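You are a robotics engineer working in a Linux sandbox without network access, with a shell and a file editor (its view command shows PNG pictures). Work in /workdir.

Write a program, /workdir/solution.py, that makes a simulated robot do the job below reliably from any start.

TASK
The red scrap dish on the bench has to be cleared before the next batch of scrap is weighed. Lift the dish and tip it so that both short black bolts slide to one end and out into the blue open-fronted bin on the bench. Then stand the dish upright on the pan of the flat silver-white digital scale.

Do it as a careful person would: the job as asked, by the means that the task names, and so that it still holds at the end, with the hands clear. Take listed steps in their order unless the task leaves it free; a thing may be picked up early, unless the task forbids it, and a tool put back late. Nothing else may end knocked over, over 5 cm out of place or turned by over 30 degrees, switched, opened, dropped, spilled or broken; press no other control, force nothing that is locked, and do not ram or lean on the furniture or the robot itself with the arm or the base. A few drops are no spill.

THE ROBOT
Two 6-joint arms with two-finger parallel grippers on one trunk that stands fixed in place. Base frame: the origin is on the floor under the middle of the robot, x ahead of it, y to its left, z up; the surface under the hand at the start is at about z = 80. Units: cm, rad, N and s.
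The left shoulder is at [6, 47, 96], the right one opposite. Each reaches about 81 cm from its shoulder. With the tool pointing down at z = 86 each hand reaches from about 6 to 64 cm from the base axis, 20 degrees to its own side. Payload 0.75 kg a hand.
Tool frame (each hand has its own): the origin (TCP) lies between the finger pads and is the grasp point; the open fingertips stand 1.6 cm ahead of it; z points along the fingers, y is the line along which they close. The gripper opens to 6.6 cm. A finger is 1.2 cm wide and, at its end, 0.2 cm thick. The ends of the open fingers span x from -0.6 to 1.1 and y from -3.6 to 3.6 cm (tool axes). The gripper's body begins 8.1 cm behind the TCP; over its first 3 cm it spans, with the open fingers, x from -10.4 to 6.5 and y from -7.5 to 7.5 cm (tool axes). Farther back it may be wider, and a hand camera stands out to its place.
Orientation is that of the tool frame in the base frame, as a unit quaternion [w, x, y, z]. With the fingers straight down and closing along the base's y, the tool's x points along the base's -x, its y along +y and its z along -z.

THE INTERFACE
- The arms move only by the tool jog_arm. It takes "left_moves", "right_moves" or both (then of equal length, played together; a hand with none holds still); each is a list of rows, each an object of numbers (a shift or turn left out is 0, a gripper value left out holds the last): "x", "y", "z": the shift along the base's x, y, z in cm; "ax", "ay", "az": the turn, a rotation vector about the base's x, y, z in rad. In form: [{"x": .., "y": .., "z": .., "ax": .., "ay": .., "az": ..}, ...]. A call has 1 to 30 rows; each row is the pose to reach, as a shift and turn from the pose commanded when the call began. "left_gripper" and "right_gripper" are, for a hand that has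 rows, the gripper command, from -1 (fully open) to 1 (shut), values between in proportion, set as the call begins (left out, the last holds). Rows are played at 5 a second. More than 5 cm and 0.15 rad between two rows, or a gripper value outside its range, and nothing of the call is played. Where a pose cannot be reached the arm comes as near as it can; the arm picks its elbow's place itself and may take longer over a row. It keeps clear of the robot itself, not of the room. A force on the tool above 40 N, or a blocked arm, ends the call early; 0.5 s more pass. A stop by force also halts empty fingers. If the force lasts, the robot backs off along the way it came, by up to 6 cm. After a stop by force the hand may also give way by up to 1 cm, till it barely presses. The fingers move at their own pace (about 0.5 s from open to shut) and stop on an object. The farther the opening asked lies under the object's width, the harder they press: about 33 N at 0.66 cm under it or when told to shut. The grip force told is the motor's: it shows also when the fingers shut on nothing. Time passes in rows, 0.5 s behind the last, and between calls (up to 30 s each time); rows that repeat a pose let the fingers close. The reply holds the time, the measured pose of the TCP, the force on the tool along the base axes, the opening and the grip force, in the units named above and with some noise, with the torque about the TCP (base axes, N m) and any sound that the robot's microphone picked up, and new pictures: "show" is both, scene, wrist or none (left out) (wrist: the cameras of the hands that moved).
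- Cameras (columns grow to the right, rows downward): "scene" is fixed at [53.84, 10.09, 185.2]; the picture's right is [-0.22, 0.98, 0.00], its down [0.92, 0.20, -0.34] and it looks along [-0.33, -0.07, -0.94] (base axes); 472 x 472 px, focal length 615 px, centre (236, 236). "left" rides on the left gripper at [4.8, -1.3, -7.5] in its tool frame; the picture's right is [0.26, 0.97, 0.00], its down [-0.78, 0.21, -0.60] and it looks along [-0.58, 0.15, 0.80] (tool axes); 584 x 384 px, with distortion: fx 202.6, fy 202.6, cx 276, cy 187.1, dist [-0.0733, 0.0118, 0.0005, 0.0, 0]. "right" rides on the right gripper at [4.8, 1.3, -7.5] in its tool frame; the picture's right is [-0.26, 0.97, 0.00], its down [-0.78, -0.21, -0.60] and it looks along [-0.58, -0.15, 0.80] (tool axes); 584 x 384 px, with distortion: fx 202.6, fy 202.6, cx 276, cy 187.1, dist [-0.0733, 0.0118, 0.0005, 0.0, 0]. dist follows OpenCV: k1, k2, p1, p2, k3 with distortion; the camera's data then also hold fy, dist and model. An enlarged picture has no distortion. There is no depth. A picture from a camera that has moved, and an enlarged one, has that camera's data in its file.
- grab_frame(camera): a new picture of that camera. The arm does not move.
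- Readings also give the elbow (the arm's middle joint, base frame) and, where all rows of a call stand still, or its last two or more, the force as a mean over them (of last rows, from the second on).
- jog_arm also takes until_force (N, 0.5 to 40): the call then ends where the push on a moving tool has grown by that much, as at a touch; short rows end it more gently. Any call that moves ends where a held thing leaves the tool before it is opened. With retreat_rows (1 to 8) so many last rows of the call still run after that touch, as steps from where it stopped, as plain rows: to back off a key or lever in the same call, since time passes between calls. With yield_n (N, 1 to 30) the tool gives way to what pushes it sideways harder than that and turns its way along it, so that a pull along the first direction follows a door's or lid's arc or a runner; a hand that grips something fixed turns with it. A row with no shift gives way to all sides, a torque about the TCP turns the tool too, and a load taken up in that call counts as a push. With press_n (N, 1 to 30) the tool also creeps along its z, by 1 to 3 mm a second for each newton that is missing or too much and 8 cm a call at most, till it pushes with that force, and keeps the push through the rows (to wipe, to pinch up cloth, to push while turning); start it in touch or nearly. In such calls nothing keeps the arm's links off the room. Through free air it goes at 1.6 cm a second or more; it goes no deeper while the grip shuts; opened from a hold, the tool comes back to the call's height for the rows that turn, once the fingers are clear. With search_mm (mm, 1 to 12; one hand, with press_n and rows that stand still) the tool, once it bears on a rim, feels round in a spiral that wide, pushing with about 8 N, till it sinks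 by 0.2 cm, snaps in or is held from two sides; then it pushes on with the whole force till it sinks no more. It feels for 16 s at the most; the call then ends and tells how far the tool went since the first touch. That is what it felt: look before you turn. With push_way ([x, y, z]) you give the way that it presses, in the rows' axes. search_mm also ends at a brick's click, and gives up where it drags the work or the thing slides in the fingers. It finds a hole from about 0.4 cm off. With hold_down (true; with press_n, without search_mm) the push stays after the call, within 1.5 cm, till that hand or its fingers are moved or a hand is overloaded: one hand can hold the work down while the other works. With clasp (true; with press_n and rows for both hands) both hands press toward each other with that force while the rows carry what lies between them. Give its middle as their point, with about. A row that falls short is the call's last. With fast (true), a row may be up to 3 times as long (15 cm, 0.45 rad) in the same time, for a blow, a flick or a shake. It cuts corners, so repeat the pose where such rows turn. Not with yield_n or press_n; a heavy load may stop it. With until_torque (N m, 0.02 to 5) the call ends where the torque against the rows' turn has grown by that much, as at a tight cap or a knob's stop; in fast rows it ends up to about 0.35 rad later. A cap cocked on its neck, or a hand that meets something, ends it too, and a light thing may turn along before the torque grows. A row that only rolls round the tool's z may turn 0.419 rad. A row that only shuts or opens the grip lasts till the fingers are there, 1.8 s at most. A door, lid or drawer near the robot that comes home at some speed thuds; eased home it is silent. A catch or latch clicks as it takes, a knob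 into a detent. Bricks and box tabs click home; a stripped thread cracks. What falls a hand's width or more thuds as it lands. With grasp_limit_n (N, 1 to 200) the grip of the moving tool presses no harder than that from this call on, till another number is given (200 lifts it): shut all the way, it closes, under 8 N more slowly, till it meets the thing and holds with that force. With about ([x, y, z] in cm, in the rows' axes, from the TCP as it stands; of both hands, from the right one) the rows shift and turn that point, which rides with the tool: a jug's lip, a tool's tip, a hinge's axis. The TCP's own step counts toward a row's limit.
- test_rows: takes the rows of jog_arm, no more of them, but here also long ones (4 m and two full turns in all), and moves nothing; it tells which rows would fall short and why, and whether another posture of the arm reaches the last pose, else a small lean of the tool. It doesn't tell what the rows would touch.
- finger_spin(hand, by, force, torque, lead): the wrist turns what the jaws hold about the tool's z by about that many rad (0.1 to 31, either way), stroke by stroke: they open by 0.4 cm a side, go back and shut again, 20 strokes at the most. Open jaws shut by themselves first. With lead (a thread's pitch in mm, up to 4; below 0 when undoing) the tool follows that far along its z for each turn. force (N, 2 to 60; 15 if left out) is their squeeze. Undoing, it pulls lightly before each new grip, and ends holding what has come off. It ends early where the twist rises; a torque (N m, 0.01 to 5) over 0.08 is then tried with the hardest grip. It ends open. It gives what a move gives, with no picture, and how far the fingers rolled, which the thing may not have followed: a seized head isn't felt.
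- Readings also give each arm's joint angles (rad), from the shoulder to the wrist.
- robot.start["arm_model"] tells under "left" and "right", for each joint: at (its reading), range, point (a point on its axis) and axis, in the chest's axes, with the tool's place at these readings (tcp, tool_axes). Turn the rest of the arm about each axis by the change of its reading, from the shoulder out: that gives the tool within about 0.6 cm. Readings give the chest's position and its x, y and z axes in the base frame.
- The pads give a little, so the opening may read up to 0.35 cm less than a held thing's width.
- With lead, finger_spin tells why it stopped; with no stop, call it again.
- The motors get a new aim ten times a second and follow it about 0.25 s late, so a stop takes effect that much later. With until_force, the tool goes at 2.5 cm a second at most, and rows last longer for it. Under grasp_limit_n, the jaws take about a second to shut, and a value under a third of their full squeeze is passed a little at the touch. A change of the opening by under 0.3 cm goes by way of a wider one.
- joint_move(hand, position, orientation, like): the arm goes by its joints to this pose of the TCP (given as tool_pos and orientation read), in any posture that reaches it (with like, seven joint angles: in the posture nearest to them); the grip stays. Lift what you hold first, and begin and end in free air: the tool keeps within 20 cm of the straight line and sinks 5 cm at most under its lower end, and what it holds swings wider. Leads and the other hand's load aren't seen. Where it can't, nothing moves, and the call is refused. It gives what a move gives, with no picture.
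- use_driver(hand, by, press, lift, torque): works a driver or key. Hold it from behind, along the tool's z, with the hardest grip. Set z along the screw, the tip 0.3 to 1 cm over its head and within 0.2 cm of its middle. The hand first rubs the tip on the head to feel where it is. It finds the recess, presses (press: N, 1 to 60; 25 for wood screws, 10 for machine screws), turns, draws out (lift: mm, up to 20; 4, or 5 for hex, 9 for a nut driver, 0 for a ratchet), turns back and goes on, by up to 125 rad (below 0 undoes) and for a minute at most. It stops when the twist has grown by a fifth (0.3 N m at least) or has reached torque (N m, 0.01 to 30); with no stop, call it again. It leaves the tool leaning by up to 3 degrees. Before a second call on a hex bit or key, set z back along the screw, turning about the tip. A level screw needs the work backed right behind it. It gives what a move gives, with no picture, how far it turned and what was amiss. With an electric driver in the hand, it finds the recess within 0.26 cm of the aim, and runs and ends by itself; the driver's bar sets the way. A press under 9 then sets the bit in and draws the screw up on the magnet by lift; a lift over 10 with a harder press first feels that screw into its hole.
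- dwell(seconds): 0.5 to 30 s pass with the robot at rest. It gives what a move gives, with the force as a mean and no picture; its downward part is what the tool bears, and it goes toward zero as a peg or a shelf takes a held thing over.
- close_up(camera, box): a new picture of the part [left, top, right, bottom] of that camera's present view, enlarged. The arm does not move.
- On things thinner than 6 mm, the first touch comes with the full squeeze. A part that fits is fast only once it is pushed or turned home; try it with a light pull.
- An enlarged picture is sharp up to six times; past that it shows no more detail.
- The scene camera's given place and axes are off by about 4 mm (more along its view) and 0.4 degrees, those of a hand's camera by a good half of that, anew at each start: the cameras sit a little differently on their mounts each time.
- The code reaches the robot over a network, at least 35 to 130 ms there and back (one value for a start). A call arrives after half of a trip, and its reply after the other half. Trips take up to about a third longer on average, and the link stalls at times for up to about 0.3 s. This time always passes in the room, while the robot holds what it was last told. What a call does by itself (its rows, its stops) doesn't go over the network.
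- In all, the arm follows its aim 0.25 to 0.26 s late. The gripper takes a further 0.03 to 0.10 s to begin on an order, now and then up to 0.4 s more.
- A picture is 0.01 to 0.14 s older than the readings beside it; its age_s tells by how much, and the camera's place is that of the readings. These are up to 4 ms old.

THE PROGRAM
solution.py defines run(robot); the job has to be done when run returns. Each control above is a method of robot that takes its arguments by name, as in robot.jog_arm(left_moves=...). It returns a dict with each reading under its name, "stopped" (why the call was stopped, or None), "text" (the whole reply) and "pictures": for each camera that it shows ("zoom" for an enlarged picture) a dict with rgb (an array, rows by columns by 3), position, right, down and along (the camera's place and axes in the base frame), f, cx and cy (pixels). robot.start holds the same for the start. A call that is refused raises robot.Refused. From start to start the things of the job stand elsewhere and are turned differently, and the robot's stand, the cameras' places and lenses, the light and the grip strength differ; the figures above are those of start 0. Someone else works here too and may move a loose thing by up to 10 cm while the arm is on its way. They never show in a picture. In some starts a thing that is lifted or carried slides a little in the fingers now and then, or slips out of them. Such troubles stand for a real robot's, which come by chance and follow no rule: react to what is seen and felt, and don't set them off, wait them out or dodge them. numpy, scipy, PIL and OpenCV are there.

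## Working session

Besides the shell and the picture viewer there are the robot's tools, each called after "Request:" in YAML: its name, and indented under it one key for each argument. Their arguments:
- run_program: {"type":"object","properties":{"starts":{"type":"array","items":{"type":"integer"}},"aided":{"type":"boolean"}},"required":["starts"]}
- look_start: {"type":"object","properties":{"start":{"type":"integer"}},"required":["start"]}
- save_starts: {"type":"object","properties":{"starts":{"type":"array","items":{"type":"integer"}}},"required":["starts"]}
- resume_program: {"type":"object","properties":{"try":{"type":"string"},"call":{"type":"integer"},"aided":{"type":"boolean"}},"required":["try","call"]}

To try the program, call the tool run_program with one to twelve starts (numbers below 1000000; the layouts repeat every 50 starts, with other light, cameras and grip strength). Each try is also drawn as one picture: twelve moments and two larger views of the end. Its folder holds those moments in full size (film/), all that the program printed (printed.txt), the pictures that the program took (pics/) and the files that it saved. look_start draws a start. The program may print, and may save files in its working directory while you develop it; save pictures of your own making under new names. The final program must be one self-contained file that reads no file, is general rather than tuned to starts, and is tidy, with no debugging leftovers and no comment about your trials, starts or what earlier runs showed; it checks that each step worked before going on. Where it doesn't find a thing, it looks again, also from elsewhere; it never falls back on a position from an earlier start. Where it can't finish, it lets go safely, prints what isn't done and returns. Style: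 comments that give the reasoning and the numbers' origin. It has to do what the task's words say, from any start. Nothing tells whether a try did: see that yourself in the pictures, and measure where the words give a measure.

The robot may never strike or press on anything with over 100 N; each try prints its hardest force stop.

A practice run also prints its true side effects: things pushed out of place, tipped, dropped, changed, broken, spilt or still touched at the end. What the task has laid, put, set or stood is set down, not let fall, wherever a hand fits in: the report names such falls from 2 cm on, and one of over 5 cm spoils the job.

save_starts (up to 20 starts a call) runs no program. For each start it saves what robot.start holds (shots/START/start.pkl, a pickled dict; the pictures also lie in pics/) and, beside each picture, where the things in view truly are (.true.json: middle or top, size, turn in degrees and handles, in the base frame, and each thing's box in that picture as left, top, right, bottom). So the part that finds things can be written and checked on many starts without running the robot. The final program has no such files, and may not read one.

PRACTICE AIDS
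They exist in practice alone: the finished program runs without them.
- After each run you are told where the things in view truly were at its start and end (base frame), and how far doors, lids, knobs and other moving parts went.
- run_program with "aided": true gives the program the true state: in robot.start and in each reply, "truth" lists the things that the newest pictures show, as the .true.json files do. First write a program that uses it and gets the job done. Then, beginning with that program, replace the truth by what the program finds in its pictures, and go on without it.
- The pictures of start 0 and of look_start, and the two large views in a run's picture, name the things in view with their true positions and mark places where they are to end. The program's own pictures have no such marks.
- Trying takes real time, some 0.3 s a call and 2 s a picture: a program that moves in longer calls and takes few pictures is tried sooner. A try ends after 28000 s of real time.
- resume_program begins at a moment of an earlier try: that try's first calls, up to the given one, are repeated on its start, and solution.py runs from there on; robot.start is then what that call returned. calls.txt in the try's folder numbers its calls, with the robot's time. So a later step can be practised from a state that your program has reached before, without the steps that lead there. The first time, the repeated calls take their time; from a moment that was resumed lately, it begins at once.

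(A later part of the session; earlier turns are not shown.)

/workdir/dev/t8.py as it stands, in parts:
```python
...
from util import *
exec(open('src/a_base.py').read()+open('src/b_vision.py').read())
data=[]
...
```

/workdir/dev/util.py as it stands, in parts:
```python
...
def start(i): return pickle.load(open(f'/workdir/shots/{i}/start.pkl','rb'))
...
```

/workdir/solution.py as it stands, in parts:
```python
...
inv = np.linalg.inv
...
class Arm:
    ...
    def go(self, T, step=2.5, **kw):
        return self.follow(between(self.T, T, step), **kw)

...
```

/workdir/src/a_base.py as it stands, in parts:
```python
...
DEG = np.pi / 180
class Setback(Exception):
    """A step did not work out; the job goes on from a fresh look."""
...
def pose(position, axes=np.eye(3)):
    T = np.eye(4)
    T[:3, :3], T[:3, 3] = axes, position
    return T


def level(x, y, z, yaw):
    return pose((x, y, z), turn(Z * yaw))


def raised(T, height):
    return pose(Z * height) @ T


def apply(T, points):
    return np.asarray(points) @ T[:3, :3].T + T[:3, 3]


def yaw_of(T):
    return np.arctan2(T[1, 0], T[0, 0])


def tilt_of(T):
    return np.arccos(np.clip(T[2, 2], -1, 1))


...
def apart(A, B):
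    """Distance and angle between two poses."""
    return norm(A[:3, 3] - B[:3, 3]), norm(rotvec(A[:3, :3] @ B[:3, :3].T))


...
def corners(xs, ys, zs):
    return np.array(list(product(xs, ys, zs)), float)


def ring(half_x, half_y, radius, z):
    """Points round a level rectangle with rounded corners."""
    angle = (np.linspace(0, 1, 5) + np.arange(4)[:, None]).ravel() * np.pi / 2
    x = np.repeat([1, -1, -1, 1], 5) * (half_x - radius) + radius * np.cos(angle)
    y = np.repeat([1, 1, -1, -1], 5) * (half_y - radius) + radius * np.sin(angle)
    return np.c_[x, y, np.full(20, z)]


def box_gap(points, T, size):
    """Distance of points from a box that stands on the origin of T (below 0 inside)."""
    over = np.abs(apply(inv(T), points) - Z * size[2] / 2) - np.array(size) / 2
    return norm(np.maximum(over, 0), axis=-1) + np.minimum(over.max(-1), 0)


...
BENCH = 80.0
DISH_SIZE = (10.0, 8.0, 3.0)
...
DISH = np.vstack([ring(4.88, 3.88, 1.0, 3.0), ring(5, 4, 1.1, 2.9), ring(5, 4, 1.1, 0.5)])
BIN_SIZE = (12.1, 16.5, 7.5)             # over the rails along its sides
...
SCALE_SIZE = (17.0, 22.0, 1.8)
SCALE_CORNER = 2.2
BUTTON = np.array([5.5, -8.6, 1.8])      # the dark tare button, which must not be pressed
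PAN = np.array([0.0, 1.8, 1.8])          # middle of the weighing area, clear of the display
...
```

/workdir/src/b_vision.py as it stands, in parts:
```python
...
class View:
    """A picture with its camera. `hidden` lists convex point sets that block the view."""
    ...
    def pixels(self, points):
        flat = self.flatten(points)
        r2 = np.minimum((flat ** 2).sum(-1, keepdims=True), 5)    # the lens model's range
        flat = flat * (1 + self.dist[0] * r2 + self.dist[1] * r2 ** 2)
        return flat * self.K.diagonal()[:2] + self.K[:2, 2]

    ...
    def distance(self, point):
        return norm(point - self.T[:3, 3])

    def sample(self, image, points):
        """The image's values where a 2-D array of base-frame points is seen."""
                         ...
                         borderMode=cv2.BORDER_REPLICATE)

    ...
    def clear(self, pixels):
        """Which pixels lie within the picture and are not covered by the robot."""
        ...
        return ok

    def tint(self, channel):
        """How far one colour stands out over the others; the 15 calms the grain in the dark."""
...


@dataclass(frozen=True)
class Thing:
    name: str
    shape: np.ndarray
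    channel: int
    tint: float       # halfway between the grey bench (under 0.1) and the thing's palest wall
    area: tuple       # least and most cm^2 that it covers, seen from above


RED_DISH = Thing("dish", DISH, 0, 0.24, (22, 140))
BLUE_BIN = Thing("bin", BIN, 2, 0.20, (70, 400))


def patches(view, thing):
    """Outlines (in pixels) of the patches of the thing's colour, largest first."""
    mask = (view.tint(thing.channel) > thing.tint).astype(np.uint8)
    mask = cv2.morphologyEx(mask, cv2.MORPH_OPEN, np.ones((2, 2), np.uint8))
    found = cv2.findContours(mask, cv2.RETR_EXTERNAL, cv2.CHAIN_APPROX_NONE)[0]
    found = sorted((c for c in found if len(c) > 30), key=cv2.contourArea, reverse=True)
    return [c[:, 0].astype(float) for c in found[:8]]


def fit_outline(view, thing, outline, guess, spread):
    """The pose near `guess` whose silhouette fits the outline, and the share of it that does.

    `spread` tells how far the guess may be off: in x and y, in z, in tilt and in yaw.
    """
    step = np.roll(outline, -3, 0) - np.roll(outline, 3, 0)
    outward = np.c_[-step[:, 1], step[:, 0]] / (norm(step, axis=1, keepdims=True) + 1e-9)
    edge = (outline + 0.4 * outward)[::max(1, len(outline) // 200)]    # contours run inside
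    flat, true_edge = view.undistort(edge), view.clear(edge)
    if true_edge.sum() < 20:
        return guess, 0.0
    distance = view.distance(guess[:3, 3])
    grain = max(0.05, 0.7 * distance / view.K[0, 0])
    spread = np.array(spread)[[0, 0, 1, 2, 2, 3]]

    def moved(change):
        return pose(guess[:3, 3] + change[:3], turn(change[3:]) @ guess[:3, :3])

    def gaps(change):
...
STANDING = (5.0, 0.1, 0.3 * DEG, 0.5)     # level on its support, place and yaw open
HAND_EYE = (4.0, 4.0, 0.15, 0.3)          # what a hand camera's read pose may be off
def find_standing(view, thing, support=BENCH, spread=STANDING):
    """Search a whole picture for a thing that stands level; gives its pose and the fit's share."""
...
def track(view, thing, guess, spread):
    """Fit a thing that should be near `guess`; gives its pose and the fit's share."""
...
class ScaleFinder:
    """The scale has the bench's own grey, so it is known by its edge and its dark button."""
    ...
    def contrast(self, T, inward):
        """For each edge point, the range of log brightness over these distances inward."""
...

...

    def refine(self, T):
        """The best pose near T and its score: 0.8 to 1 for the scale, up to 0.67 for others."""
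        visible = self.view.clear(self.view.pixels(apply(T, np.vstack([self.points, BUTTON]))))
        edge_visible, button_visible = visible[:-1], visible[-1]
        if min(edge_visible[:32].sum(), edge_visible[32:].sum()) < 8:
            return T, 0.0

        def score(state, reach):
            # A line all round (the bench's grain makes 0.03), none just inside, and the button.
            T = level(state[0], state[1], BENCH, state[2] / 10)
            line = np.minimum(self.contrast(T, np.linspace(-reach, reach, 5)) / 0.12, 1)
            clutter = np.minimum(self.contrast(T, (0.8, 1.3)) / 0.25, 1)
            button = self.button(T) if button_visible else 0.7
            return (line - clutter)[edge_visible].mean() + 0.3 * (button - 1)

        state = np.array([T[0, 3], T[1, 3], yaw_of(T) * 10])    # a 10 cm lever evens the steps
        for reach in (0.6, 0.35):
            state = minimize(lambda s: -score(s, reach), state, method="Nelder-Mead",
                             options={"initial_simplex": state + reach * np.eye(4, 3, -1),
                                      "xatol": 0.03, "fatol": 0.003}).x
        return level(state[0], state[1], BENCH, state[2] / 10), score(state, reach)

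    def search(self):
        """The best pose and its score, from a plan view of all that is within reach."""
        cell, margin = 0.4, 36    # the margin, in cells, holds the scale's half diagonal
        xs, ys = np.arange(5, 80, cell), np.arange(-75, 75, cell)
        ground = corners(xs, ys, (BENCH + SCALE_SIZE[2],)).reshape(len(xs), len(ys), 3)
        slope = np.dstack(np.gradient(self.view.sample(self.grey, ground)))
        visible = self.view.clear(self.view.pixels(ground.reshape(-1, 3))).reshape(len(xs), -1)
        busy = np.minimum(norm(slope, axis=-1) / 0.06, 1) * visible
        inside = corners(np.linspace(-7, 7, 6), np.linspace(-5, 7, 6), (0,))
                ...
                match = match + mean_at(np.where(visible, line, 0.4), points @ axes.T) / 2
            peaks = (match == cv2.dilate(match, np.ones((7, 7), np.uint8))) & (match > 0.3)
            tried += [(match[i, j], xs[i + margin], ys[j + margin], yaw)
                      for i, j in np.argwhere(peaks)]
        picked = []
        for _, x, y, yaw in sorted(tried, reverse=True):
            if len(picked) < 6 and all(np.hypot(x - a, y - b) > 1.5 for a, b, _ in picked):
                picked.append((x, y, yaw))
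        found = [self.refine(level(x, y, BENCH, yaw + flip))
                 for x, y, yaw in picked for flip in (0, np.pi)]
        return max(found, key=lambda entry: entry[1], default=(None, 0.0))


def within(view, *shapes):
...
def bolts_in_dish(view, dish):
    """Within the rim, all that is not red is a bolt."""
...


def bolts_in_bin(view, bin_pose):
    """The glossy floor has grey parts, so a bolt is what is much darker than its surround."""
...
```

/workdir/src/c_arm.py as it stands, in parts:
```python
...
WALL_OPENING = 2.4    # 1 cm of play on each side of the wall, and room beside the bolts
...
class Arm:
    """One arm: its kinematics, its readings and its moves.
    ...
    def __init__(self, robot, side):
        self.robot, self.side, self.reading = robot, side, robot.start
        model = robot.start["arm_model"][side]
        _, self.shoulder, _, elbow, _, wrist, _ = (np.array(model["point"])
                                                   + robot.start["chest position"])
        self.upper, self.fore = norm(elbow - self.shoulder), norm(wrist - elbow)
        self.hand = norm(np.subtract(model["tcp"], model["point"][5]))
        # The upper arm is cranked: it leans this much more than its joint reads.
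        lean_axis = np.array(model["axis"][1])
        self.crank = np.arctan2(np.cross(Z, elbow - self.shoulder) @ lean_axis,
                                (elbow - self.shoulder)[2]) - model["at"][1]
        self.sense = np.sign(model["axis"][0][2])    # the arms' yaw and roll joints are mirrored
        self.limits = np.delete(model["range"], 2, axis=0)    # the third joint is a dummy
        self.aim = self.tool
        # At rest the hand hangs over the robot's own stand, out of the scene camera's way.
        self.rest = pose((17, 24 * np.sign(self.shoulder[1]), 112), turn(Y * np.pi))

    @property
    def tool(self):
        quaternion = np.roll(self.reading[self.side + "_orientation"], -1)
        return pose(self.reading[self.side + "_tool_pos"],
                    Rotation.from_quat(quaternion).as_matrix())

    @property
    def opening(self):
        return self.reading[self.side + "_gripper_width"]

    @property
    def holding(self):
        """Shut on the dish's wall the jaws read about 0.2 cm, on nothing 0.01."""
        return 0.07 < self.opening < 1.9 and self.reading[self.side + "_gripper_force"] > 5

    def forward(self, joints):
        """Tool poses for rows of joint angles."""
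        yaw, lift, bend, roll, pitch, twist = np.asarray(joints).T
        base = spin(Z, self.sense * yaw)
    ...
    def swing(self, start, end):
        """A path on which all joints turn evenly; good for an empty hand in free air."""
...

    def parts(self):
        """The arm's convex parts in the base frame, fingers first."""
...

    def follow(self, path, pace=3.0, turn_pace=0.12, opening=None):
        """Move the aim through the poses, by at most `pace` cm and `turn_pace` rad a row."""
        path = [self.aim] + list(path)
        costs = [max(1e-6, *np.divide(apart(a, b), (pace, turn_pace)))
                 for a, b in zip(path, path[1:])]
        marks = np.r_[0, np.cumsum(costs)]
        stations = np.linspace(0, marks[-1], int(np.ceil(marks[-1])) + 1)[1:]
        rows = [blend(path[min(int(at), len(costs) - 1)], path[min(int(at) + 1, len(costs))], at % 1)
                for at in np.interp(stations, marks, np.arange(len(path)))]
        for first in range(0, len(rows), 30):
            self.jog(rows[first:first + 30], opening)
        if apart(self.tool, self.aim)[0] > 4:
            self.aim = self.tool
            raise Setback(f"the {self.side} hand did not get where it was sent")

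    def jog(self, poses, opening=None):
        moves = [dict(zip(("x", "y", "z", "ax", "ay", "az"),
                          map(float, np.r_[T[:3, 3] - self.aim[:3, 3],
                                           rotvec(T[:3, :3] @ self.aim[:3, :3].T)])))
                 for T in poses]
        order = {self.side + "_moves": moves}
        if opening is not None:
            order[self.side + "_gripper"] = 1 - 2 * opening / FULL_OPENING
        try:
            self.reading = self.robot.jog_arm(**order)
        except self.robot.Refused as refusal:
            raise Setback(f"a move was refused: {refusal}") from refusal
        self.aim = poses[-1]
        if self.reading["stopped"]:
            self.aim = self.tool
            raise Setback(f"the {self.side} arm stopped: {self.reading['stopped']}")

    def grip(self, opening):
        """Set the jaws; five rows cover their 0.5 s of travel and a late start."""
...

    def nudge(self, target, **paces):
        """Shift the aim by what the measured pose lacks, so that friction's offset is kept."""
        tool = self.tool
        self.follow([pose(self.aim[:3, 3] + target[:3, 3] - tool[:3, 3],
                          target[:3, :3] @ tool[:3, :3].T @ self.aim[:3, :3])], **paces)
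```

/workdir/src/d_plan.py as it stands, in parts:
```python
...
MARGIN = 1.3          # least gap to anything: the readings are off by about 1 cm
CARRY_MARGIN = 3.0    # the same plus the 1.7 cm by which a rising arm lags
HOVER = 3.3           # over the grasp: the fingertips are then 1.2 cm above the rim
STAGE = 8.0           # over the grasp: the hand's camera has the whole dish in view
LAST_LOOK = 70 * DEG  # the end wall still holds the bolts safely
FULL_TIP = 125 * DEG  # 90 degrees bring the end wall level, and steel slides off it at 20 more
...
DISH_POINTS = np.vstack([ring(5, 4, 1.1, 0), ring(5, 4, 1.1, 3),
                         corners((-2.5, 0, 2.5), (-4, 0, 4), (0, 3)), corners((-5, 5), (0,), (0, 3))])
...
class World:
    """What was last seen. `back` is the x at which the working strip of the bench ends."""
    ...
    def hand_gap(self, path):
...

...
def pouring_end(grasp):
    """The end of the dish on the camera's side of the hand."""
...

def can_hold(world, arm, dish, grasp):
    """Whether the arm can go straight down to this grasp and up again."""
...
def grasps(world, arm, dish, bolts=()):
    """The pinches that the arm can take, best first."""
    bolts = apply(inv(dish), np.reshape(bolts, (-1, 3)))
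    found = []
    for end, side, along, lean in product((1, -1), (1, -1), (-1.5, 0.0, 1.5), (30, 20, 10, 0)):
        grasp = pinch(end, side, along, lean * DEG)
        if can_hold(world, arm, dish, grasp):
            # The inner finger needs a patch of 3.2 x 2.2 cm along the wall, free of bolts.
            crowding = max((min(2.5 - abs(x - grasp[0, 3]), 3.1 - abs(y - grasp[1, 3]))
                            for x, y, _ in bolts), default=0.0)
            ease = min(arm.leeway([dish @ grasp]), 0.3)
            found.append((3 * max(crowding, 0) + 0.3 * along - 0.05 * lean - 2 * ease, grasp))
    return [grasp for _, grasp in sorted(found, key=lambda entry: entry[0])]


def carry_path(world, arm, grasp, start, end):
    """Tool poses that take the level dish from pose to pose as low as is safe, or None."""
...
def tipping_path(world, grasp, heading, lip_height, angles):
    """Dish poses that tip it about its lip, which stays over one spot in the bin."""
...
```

View /workdir/dev/m.png

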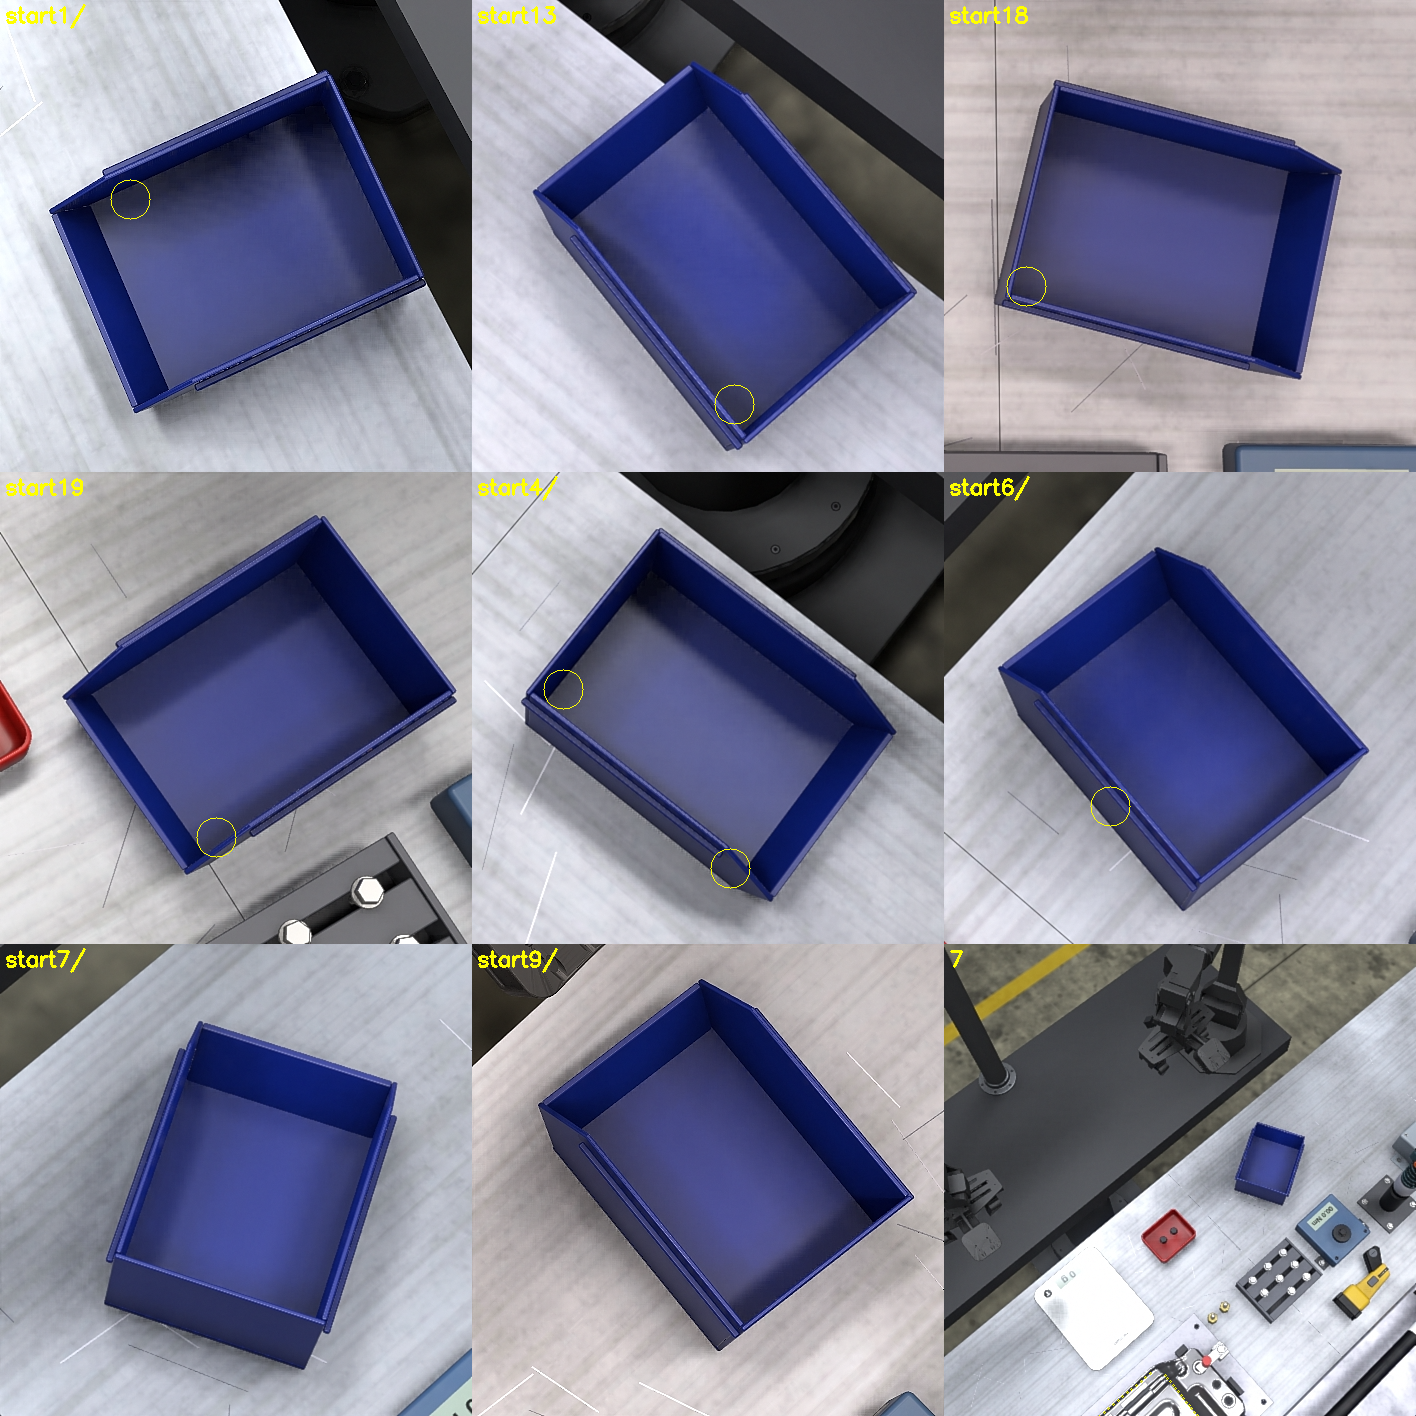

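```bash
cd /workdir && python3 - <<'EOF'
import re
p='src/b_vision.py';s=open(p).read()
old=s[s.index("    def refine(self, T):"):s.index("    def search(self):")]
new='''    def plain(self, T):
        """The share of the pan that is evenly light; the dish may stand on it."""
        points = apply(T, corners(np.linspace(-7, 7, 8), np.linspace(-4, 9, 8), SCALE_SIZE[2:]))
        bare = self.view.sample(self.view.tint(0), points[None])[0] < RED_DISH.tint
        bare &= self.view.clear(self.view.pixels(points))
        if bare.sum() < 8:
            return 1.0
        grey = self.view.sample(self.grey, points[None])[0, bare]
        return float(np.mean(grey > max(np.percentile(grey, 80) - 0.5, np.log(90))))

    def refine(self, T):
        """The best pose near T and its score: 0.8 to 1 for the scale, up to 0.67 for others."""
        visible = self.view.clear(self.view.pixels(apply(T, np.vstack([self.points, BUTTON]))))
        edge_visible, button_visible = visible[:-1], visible[-1]
        if min(edge_visible[:32].sum(), edge_visible[32:].sum()) < 8:
            return T, 0.0

        def score(state, reach):
            # A line all round (the bench's grain makes 0.03), none just inside, and the button.
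            T = level(state[0], state[1], BENCH, state[2] / 10)
            line = np.minimum(self.contrast(T, np.linspace(-reach, reach, 5)) / 0.12, 1)
            clutter = np.minimum(self.contrast(T, (0.8, 1.3)) / 0.25, 1)
            button = self.button(T) if button_visible else 0.7
            return (line - clutter)[edge_visible].mean() + 0.3 * (button - 1)

        state = np.array([T[0, 3], T[1, 3], yaw_of(T) * 10])    # a 10 cm lever evens the steps
        for reach in (0.6, 0.35):
            state = minimize(lambda s: -score(s, reach), state, method="Nelder-Mead",
                             options={"initial_simplex": state + reach * np.eye(4, 3, -1),
                                      "xatol": 0.03, "fatol": 0.003}).x
        T = level(state[0], state[1], BENCH, state[2] / 10)
        return T, score(state, reach) * self.plain(T)

'''
s=s.replace(old,new)
s=s.replace('''        found = [self.refine(level(x, y, BENCH, yaw + flip))
                 for x, y, yaw in picked for flip in (0, np.pi)]
''','''        found = [self.refine(level(x, y, BENCH, yaw + flip))
                 for x, y, yaw in picked for flip in (0, np.pi)]
        found = [(T, score) for T, score in found
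                 if self.view.clear(self.view.pixels(apply(T, self.points))).mean() > 0.6]
''')
open(p,'w').write(s)

p='src/d_plan.py';s=open(p).read()
s=s.replace("CARRY_MARGIN = 3.0    # the same plus the 1.7 cm by which a rising arm lags","CARRY_MARGIN = 3.6    # the same, plus 1.7 cm that a rising arm lags and 0.6 for the dish's sag")
s=s.replace('''    """The pinches that the arm can take, best first."""''','''    """The pinches that the arm can take, with their costs, best first."""''')
s=s.replace('''    return [grasp for _, grasp in sorted(found, key=lambda entry: entry[0])]
''','''    return sorted(found, key=lambda entry: entry[0])
''')
old=s[s.index("@dataclass\nclass Pour:"):]
new='''@dataclass
class Pour:
    cost: float
    way_there: list    # tool poses
    tipping: list      # tool poses at TIP_ANGLES


TIP_ANGLES = np.linspace(0, FULL_TIP, 26)


def plan_pour(world, arm, grasp, start):
    """The heading that lets the lip stay lowest with room for the wrist, or None."""
    options = []
    for heading in np.arange(0, 360, 10) * DEG:
        for extra in (0.3, 1.0, 2.0, 3.5, 5.0, 7.0):
            dishes = tipping_path(world, grasp, heading, BENCH + BIN_SIZE[2] + MARGIN + extra,
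                                  TIP_ANGLES)
            path = [T @ grasp for T in dishes]
            leeway = arm.leeway(path)
            if leeway < -0.3:
                break
            gap = world.hand_gap(path[::-5]) if leeway > 0.08 else 0.0
            if gap > MARGIN + 0.3:
                options.append((extra - 0.7 * min(gap, 4) - 6 * min(leeway, 0.3), dishes[0], path))
                if gap > 4:
                    break
    for cost, first, path in sorted(options, key=lambda entry: entry[0])[:25]:
        way_there = carry_path(world, arm, grasp, start, first)
        if way_there:
            return Pour(cost, way_there, path)
    return None


def grasp_for_pouring(world, arm, dish, bolts):
    """The pinch that suits both the bolts' places and the pour, or None."""
    tried, options = [], []
    for cost, grasp in grasps(world, arm, dish, bolts):
        # The two best for each wall and end are enough to choose from.
        kind = (pouring_end(grasp), grasp[1, 3] > 0)
        if tried.count(kind) < 2:
            tried.append(kind)
            pour = plan_pour(world, arm, grasp, dish)
            if pour:
                options.append((cost + pour.cost, grasp))
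    return min(options, key=lambda entry: entry[0])[1] if options else None


def plan_set_down(world, arm, grasp, start, spots):
    """The first of the spots on which the arm can stand the dish, and the way there; or None."""
    for spot in spots:
        if can_hold(world, arm, spot, grasp):
            path = carry_path(world, arm, grasp, start, raised(spot, CARRY_MARGIN + 0.1))
            if path:
                return spot, path
    return None


def pan_spots(world, arm, grasp, start):
    """The middle of the pan with the dish turned this way or that, the easiest first."""
    spots = [level(*apply(world.scale, PAN), yaw_of(world.scale) + yaw * DEG)
             for yaw in range(0, 360, 30)]
    return sorted(spots, key=lambda T: apart(T, start)[1] - 10 * min(arm.leeway([T @ grasp]), 0.3))


def grasp_for_weighing(world, arm, dish):
    """A pinch with which the arm can take the dish to the pan, or None."""
    for _, grasp in grasps(world, arm, dish):
        if plan_set_down(world, arm, grasp, dish, pan_spots(world, arm, grasp, dish)):
            return grasp
    return None


def bench_spots(world):
    """Free places for the dish between the two arms, the most open and central first."""
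    found = []
    for behind, y, yaw in product((12, 14, 10, 16), range(-14, 15, 2), (90, 270, 60, 120, 240, 300)):
        # The strip is 23 cm deep, so these places lie well within the bench's front edge.
        spot = level(world.back - behind, y, BENCH, yaw * DEG)
        points = apply(spot, DISH_POINTS)
        gap = min(box_gap(points, world.bin, BIN_SIZE).min(),
                  box_gap(points, world.scale, SCALE_SIZE).min())
        if gap > 3:
            found.append((0.15 * abs(y) + 0.1 * abs(behind - 13) + 0.02 * abs(yaw % 180 - 90)
                          - 0.5 * min(gap, 7), spot))
    return [spot for _, spot in sorted(found, key=lambda entry: entry[0])]


def free_path(world, arm, start, end):
    """A way for the empty hand that keeps above both of its ends and clear of everything."""
    def gap(path):
        dip = min(T[2, 3] for T in path) - min(start[2, 3], end[2, 3])
        return min(world.hand_gap(path), 5 + dip) if arm.leeway(path) > 0 else 0.0

    ways = []
    for height in (0, 6, 12):
        first, last = (raised(T, height if T[2, 3] < 105 else 0) for T in (start, end))
        ways.append([first] + arm.swing(first, last) + [end])
    return max(ways, key=lambda path: min(gap(path), 4))
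'''
s=s.replace(old,new)
open(p,'w').write(s)

p='src/c_arm.py';s=open(p).read()
s=s.replace('''        self.aim = self.tool
        # At rest''','''        self.aim = self.tool
        self.grasp = None    # the tool's pose in the frame of the dish that it holds
        # At rest''')
s=s.replace('''    @property
    def holding(self):''','''    @property
    def lift(self):
        """Upward force on the tool; the joints' friction alone makes -10 to 10 N of it."""
        return self.reading[self.side + "_contact_force"][2]

    @property
    def dish(self):
        return self.tool @ inv(self.grasp)

    @property
    def holding(self):''')
s=s.replace("def follow(self, path, pace=3.0, turn_pace=0.12, opening=None):","def follow(self, path, pace=3.0, turn_pace=0.12, opening=None, **stops):")
s=s.replace("self.jog(rows[first:first + 30], opening)","self.jog(rows[first:first + 30], opening, **stops)")
s=s.replace("def jog(self, poses, opening=None):","def jog(self, poses, opening=None, **stops):")
s=s.replace('order = {self.side + "_moves": moves}','order = {self.side + "_moves": moves, **stops}')
s=s.replace("def nudge(self, target, **paces):","def nudge(self, target, **manner):").replace("self.aim[:3, :3])], **paces)","self.aim[:3, :3])], **manner)")
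s=s.replace('''    @property
    def lift(self):''','''    @property
    def upthrust(self):''')
open(p,'w').write(s)
EOF
cat > src/e_job.py <<'EOF'


# ---------------------------------------------------------------- the job

GOOD_FIT = 0.6       # share of an outline that must fit; the right thing gives 0.75 to 1
GOOD_SCALE = 0.7
ROUNDS = 12          # the plain case takes three


class Job:
    def __init__(self, robot):
        self.robot = robot
        self.arms = [Arm(robot, side) for side in ("left", "right")]
        self.world = World()
        self.bolts = []    # places of the bolts that lie in the dish

    # ---- looking

    def scene(self, covered_by=()):
        hidden = [part for arm in self.arms for part in arm.parts()] + list(covered_by)
        # The slack is 1.7 cm at the arms' distance: so far may they be from their readings.
        return View(self.robot.grab_frame(camera="scene")["pictures"]["scene"], hidden, 0.02)

    def close_up(self, view, point, radius):
        middle, reach = view.pixels(point), radius * view.K[0, 0] / view.distance(point)
        middle = np.clip(middle, reach, view.size - 1 - reach)
        reply = self.robot.close_up(camera="scene",
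                                    box=[int(v) for v in np.r_[middle - reach, middle + reach]])
        return View(reply["pictures"]["zoom"], view.hidden, view.slack)

    def hand_view(self, arm):
        picture = self.robot.grab_frame(camera=arm.side)["pictures"][arm.side]
        return View(picture, arm.parts()[:4], 0.03)

    def survey(self):
        world, view = self.world, self.scene()
        found = {"dish": find_standing(view, RED_DISH), "bin": find_standing(view, BLUE_BIN),
                 "scale": ScaleFinder(view).search()}
        for name, (T, score) in found.items():
            if score < (GOOD_SCALE if name == "scale" else GOOD_FIT):
                raise Setback(f"the {name} was not found")
            setattr(world, name, T)
        if world.back is None:
            world.back = apply(world.scale, ring(8.5, 11, SCALE_CORNER, 0))[:, 0].max()
        if box_gap(world.dish[:3, 3], world.scale, SCALE_SIZE) <= 0:
            world.dish = track(view, RED_DISH, raised(world.dish, SCALE_SIZE[2]), STANDING)[0]
        self.bolts = bolts_in_dish(self.close_up(view, world.dish[:3, 3], 9), world.dish)
        return view

    def dish_from_hand(self, arm, guess, spread=HAND_EYE):
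        """The dish as the hand's camera sees it. The error of the hand's read pose is in this
        result too, so the two cancel when the hand is sent by it."""
        dish, share = track(self.hand_view(arm), RED_DISH, guess, spread)
        if share < GOOD_FIT:
            raise Setback("the dish is not where it was")
        return dish

    def check_hold(self, arm):
        """Measure anew how the dish sits in the fingers, as it may have slid."""
        if not arm.holding:
            raise Setback("the dish is not in the fingers")
        arm.grasp = inv(self.dish_from_hand(arm, arm.dish, (1.0, 1.0, 0.1, 0.1))) @ arm.tool

    def bin_moved(self, arm):
        """Look at the bin past the held dish; gives whether it moved, and the view."""
        view = self.scene([apply(arm.dish, DISH)])
        T, share = track(view, BLUE_BIN, self.world.bin, STANDING)
        if share < GOOD_FIT:
            T, share = find_standing(view, BLUE_BIN)
        if share < GOOD_FIT:
            raise Setback("the bin is not where it was")
        moved = max(np.divide(apart(T, self.world.bin), (1.0, 8 * DEG))) > 1
        if moved:
            self.world.bin = T
        return moved, view

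    def scale_moved(self, arm):
        finder = ScaleFinder(self.scene([apply(arm.dish, DISH)]))
        T, score = finder.refine(self.world.scale)
        if score < GOOD_SCALE:
            T, score = finder.search()
        if score < GOOD_SCALE:
            raise Setback("the scale is not where it was")
        moved = max(np.divide(apart(T, self.world.scale), (1.2, 8 * DEG))) > 1
        if moved:
            self.world.scale = T
        return moved

    # ---- handling the dish

    def take(self, arm, grasp):
        """Go down over the wall by the hand's camera, pinch it and lift the dish."""
        world, dish = self.world, self.world.dish
        arm.follow(free_path(world, arm, arm.aim, raised(dish @ grasp, STAGE)), opening=WALL_OPENING)
        for attempt in range(7):
            dish = self.dish_from_hand(arm, dish)
            if apart(dish, world.dish)[0] > 3.5:
                raise Setback("the dish has been moved")
            hover = dish @ raised(grasp, HOVER)
            off = apply(inv(dish), arm.tool[:3, 3]) - apply(inv(dish), hover[:3, 3])
            if norm(off[:2]) < 0.35 and off[2] < 0.6 and apart(arm.tool, hover)[1] < 3 * DEG:
                break
            # The first step stops 1.5 cm short, since going up again would turn the friction.
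            arm.nudge(raised(hover, 1.5) if attempt == 0 else hover, pace=1.5)
        else:
            raise Setback("the hand could not be lined up with the dish")
        seat = raised(arm.tool, -HOVER - off[2])
        for _ in range(3):
            if arm.tool[2, 3] - seat[2, 3] > 0.2:
                arm.nudge(seat, pace=0.5, until_force=20)
        seen = inv(self.dish_from_hand(arm, dish)) @ arm.tool
        if abs(seen[1, 3] - grasp[1, 3]) > 0.9 or apart(seen, grasp)[0] > 1.5:
            raise Setback("the fingers are not astride the wall")
        arm.grip(0)
        if not arm.holding:
            raise Setback("the fingers missed the wall")
        arm.grasp = grasp
        arm.follow([raised(arm.aim, CARRY_MARGIN + 0.7)], pace=1.0)
        self.check_hold(arm)

    def lower(self, arm, spot):
        """Go down in small steps until the support bears the dish; then let go."""
        lowest, free = (spot @ arm.grasp)[2, 3] - 3.0, None
        while arm.upthrust < (15 if free is None else free) + 5:
            height = arm.tool[2, 3]
            if height < lowest:
                raise Setback("nothing was felt under the dish")
            arm.jog([raised(arm.aim, -0.4)])
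            # Friction reads like a touch until the arm slides; from then on it is steady.
            if free is None and height - arm.tool[2, 3] > 0.25:
                free = arm.upthrust
        arm.jog([raised(arm.aim, 0.6)])    # takes the push off, so that the fingers do not sink
        arm.grip(WALL_OPENING)
        arm.grasp = None
        self.world.dish = spot

    def put_on_bench(self, arm, suits=lambda spot: True):
        spots = (spot for spot in bench_spots(self.world)
                 if can_hold(self.world, arm, spot, arm.grasp) and suits(spot))
        plan = plan_set_down(self.world, arm, arm.grasp, arm.dish, spots)
        if plan is None:
            raise Setback("there is no place to stand the dish")
        arm.follow(plan[1], pace=2.0)
        self.lower(arm, plan[0])

    def put_on_scale(self, arm):
        """Stand the held dish on the pan; gives False if this arm does not reach it."""
        world = self.world
        self.scale_moved(arm)
        for _ in range(3):
            plan = plan_set_down(world, arm, arm.grasp, arm.dish,
                                 pan_spots(world, arm, arm.grasp, arm.dish))
            if plan is None:
                return False
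            arm.follow(plan[1], pace=2.0)
            self.check_hold(arm)
            if not self.scale_moved(arm):
                self.lower(arm, plan[0])
                return True
        raise Setback("the scale keeps being moved")

    def pour(self, arm):
        world = self.world
        self.bin_moved(arm)
        plan = plan_pour(world, arm, arm.grasp, arm.dish)
        if plan is None:
            raise Setback("the bin cannot be reached with this hold")
        arm.follow(plan.way_there, pace=2.0)
        self.check_hold(arm)
        if self.bin_moved(arm)[0]:
            raise Setback("the bin has been moved")
        last_look = np.searchsorted(TIP_ANGLES, LAST_LOOK - 1e-6)
        arm.follow(plan.tipping[:last_look + 1], turn_pace=0.08)
        moved, view = self.bin_moved(arm)
        if not moved:
            # The same picture shows the bin and the dish, so the camera's error cancels.
            view.hidden = view.hidden[:-1]
            seen, share = track(view, RED_DISH, arm.dish, (3.0, 0.3, 0.1, 0.1))
            lip = (pouring_end(arm.grasp) * DISH_SIZE[0] / 2, 0, DISH_SIZE[2])
            miss = apply(plan.tipping[last_look] @ inv(arm.grasp), lip) - apply(seen, lip)
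            shift = pose(np.clip(miss, -2.5, 2.5) * (1, 1, 0) * (share > GOOD_FIT))
            rest = [shift @ T for T in plan.tipping[last_look:]]
            arm.follow(rest, pace=1.0, turn_pace=0.04)
            arm.jog([arm.aim] * 5)
            arm.follow(rest[::-1])
        arm.follow(plan.tipping[last_look::-1])
        self.check_hold(arm)
        if moved:
            raise Setback("the bin has been moved")

    def clear_hands(self):
        """Stand down what a hand still holds, and bring both hands to rest."""
        for arm in self.arms:
            if arm.grasp is not None and arm.holding:
                self.put_on_bench(arm)
            arm.grasp = None
            if apart(arm.aim, arm.rest)[0] < 1:
                continue
            if self.world.back is None:
                arm.follow(arm.swing(arm.aim, arm.rest))
                continue
            if arm.opening < WALL_OPENING - 0.3:
                arm.grip(WALL_OPENING)
            if arm.tool[2, 3] < BENCH + STAGE + 2:
                arm.follow([raised(arm.aim, STAGE)], pace=1.5)
            arm.follow(free_path(self.world, arm, arm.aim, arm.rest))

    # ---- the steps

    def hand_over(self, grasp_for):
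        """Move the dish to where the other arm can go on with it."""
        world = self.world
        for arm, other in (self.arms, self.arms[::-1]):
            for _, grasp in grasps(world, arm, world.dish, self.bolts)[:1]:
                self.take(arm, grasp)
                return self.put_on_bench(arm, lambda spot: grasp_for(other, spot) is not None)
        raise Setback("neither arm can take hold of the dish")

    def empty_dish(self):
        world = self.world
        for arm, other in (self.arms, self.arms[::-1]):
            grasp = grasp_for_pouring(world, arm, world.dish, self.bolts)
            if grasp is not None:
                self.take(arm, grasp)
                self.pour(arm)
                return self.put_on_bench(
                    arm, lambda spot: grasp_for_weighing(world, other, spot) is not None)
        self.hand_over(lambda arm, spot: grasp_for_pouring(world, arm, spot, ()))

    def weigh_dish(self):
        world = self.world
        for arm in self.arms[::-1]:
            grasp = grasp_for_weighing(world, arm, world.dish)
            if grasp is not None:
                self.take(arm, grasp)
                if not self.put_on_scale(arm):
                    raise Setback("the scale is out of this arm's reach")
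                return
        self.hand_over(lambda arm, spot: grasp_for_weighing(world, arm, spot))

    def on_pan(self):
        return norm(apply(inv(self.world.scale), self.world.dish[:3, 3])[:2] - PAN[:2]) < 2.5

    def round(self):
        """Do the next thing that is undone; gives True if there is none."""
        self.clear_hands()
        view = self.survey()
        in_bin = bolts_in_bin(self.close_up(view, self.world.bin[:3, 3], 12), self.world.bin)
        if self.bolts:
            self.empty_dish()
        elif not self.on_pan():
            self.weigh_dish()
        else:
            return True
        return False


def run(robot):
    job = Job(robot)
    for _ in range(ROUNDS):
        try:
            if job.round():
                print("Done: the bolts are in the bin and the dish stands on the scale.")
                return
        except Setback as setback:
            print(f"Setback: {setback}.")
    print("Not done.")
EOF
cat > dev/hook.py <<'EOF'


# ======== dev hook
import time as _time, pickle as _pickle
_run = run
_LOG = []
def _say(*a):
    _LOG.append(' '.join(str(x) for x in a))
def _r(v, n=1): return np.round(np.asarray(v, float), n).tolist()
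class _Spy:
    def __init__(self, robot):
        self._robot = robot; self.start = robot.start; self.Refused = robot.Refused; self.n = 0; self.last = {}; self.note(robot.start)
    def note(self, r):
        for t in r.get('truth', []) or []:
            if t['name'] in ('scrap dish', 'reject bin', 'digital scale'):
                self.last[t['name']] = t
        self.bolts = [t for t in r.get('truth', []) or [] if t['name'] == 'short reject bolt'] or getattr(self, 'bolts', [])
    def __getattr__(self, name):
        f = getattr(self._robot, name)
        def call(**k):
            r = f(**k); self.n += 1; self.note(r)
            if name == 'jog_arm':
                s = 'left' if 'left_moves' in k else 'right'
                _say('   ', self.n, s[0], len(k[s + '_moves']), 't', r.get('clock'), r[s + '_tool_pos'], 'F', r[s + '_contact_force'], 'w', r[s + '_gripper_width'], r[s + '_gripper_force'], r['stopped'] or '', [l for l in r['text'].split('\n') if 'heard' in l] or '')
            elif name in ('grab_frame', 'close_up'):
                _say('   ', self.n, name, k.get('camera'), self.state())
            return r
        return call
    def state(self):
        return ' '.join(f"{n.split()[1]}{_r(t['centre'])}y{t['yaw']:.0f}t{t['tilt']:.0f}" for n, t in self.last.items()) + ' b' + str([_r(b['centre']) for b in self.bolts])
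def _wrap(owner, name, show):
    f = owner[name] if isinstance(owner, dict) else getattr(owner, name)
    def g(*a, **k):
        t0 = _time.process_time()
        if show is None: _say('>', name, *[x.side for x in a if isinstance(x, Arm)])
        r = f(*a, **k)
        if show: _say('  =', name, show(r, a), '%.1fs' % (_time.process_time() - t0))
        return r
    if isinstance(owner, dict): owner[name] = g
    else: setattr(owner, name, g)
def _P(T): return None if T is None else f"{_r(T[:3, 3])}y{np.degrees(yaw_of(T)):.0f}t{np.degrees(tilt_of(T)):.0f}"
def _G(G): return None if G is None else f"{_r(G[:3, 3])} lean {np.degrees(np.arctan2(G[0, 2], -G[2, 2])):.0f} roll {np.degrees(np.arcsin(G[1, 2])):.0f} twist {np.degrees(np.arcsin(G[1, 0])):.0f}"
for _n in ('round', 'take', 'pour', 'lower', 'put_on_bench', 'put_on_scale', 'hand_over', 'look_round', 'fetch_bolt', 'right_dish'):
    if hasattr(Job, _n): _wrap(Job, _n, None)
_wrap(globals(), 'track', lambda r, a: f"{a[1].name} {_P(r[0])} {r[1]:.2f}")
_wrap(globals(), 'find_standing', lambda r, a: f"{a[1].name} {_P(r[0])} {r[1]:.2f}")
_wrap(globals(), 'bolts_in_dish', lambda r, a: _r(r))
_wrap(globals(), 'bolts_in_bin', lambda r, a: _r(r))
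_wrap(globals(), 'grasp_for_pouring', lambda r, a: _G(r))
_wrap(globals(), 'grasp_for_weighing', lambda r, a: _G(r))
_wrap(ScaleFinder, 'search', lambda r, a: f"{_P(r[0])} {r[1]:.2f}")
_wrap(Job, 'scale_moved', lambda r, a: r)
_wrap(Job, 'check_hold', lambda r, a: _G(a[1].grasp))
_Si = Setback.__init__
def _init(self, *a): _say('!!!', *a); _Si(self, *a)
Setback.__init__ = _init
def run(robot):
    spy = _Spy(robot)
    try: _run(spy)
    finally:
        _say('END', spy.state())
        open('log.txt', 'w').write('\n'.join(_LOG) + '\n')
EOF
cat > build.sh <<'EOF'
#!/bin/bash
cd /workdir
cat src/a_base.py src/b_vision.py src/c_arm.py src/d_plan.py src/e_job.py > solution.py
[ "$1" = dev ] && cat dev/hook.py >> solution.py
python3 -c "import ast;ast.parse(open('solution.py').read())" && wc -l solution.py
EOF
chmod +x build.sh && ./build.sh dev && python3 dev/t6.py | cut -c1-140
```

```text
1155 solution.py
start1/ [ 0.4  0.1 -0.2] 1.0 [ 0.3  0.4 -0. ] 1.0 [ 0.3 -0.2  0.6] 0.95 0.8 2.5 [[-1.9, -0.1], [1.2, -0.1]] 1
start13 [ 0.   0.6 -0.1] 1.0 [ 0.3  0.6 -0.2] 0.99 [-0.2  0.4  0.3] 0.95 0.5 2.5 [[-1.8, 0.1], [1.2, 0.0]] 1
start18 [ 0.  -0.4  0.6] 1.0 [ 0.  -0.5  0.3] 0.79 [-0.2 -0.4  0.2] 0.96 0.5 4.5 [[-1.6, 0.2], [1.4, 0.3]] 1
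start19 [-0.   0.6 -0.3] 1.0 [ 0.2  0.7 -0.3] 1.0 [-0.5  0.2 -1.3] 0.92 0.5 3.2 [[1.5, 0.3], [-1.5, 0.3]] 1
start4/ [ 0.4  0.3 -0.1] 1.0 [0.5 0.5 0.2] 1.0 [ 0.1 -0.1  0.2] 0.87 0.5 2.9 [[-1.8, 0.2], [1.3, 0.1]] 2
start6/ [ 0.1 -0.7 -0.4] 1.0 [ 0.  -0.7 -0.6] 1.0 [-0.4 -0.7  0.2] 0.86 1.8 3.4 [[1.6, 0.3], [-1.5, 0.2]] 2
start7/ [ 0.6  0.7 -0.3] 1.0 [ 0.7  0.8 -0.6] 1.0 [ 0.4  0.5 -0.9] 0.82 0.4 2.9 [[1.6, 0.3], [-1.5, 0.3]] 0
start9/ [-0.5  1.   0.1] 1.0 [-0.7  1.1 -0.5] 0.99 [-1.1  0.9  0.2] 0.96 0.6 4.3 [[1.5, 0.2], [-1.5, 0.2]] 0
0 [-0.6  0.5 -0.2] 1.00 | [-0.6  0.5 -1.1] 0.85 | [ -2.3 -16.5   0.1] 0.77
1 [ 0.3  0.2 -0. ] 1.00 | [ 0.3  0.4 -0.1] 1.00 | [ 3.9 -0.4 -0.1] 0.72
2 [-0.1  0.1 -0.1] 1.00 | [ 0.   0.2 -0.3] 1.00 | [-0.4  0.   0.6] 0.93
3 [ 0.5 -0.7 -0.1] 1.00 | [ 0.5 -0.7  0.4] 1.00 | [ 0.2 -0.7 -0.6] 0.98
4 [ 0.4  0.3 -0.2] 1.00 | [0.5 0.5 0.1] 1.00 | [ 0.1 -0.2 -0.4] 0.82
5 [ 0.4  0.8 -0.2] 1.00 | [ 0.4  0.9 -0.9] 1.00 | [ 0.   0.5 -0. ] 0.81
6 [ 0.1 -0.7 -0.4] 1.00 | [-0.1 -0.6 -0.6] 1.00 | [-0.4 -0.6 -0.1] 0.86
7 [ 0.6  0.7 -0.3] 1.00 | [ 0.7  0.8 -0.5] 1.00 | [ 0.4  0.5 -1. ] 0.82
8 [0.2 0.5 0.4] 1.00 | [0.1 0.3 0.7] 1.00 | [0.1 0.3 1.3] 0.93
9 [-0.6  1.   0.4] 1.00 | [-0.7  1.1 -0.6] 0.97 | [-1.1  1.1  0.5] 0.95
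10 [ 0.3 -0.2  0. ] 1.00 | [ 0.3 -0.1  0.3] 0.97 | [-0.3 -0.5  0.3] 0.97
11 [ 0.  -0.2  0.3] 1.00 | [-0.1 -0.2  0.7] 1.00 | [-0.1 -0.2  1.3] 0.89
12 [-0.4  0.5 -0. ] 1.00 | [-0.4  0.5 -0.1] 1.00 | [-0.5  0.2 -0.2] 0.99
13 [ 0.   0.6 -0. ] 1.00 | [ 0.3  0.6 -0. ] 0.99 | [-0.1  0.4  2.2] 0.84
14 [ 0.4 -0.1 -0.2] 1.00 | [ 0.5 -0.2 -0.2] 0.77 | [-0.3  0.1 -0.2] 0.97
15 [-0.1 -0.  -0.1] 1.00 | [-0.   0.3  1.5] 0.85 | [   2.9   -0.1 -179.4] 0.44
16 [ 0.1  0.7 -0.1] 1.00 | [ 0.2  0.6 -0.1] 1.00 | [-0.1  0.6 -0.2] 0.94
17 [ 0.7  0.4 -0.1] 1.00 | [ 0.9  0.6 -0.5] 1.00 | [0.2 0.2 0.5] 0.97
18 [ 0.  -0.4  0.5] 1.00 | [ 0.  -0.5  0.3] 0.79 | [-0.3 -0.6 -0.6] 0.97
19 [-0.   0.6 -0.3] 1.00 | [ 0.2  0.7 -0.4] 1.00 | [-0.5  0.1  0.1] 0.92
[32.53 24.77 80.01] 0.751219512195122 [array([27.3 , 21.22, 81.21]), array([33.18, 25.26, 81.21]), array([35.88, 21.66, 81.21])]
```

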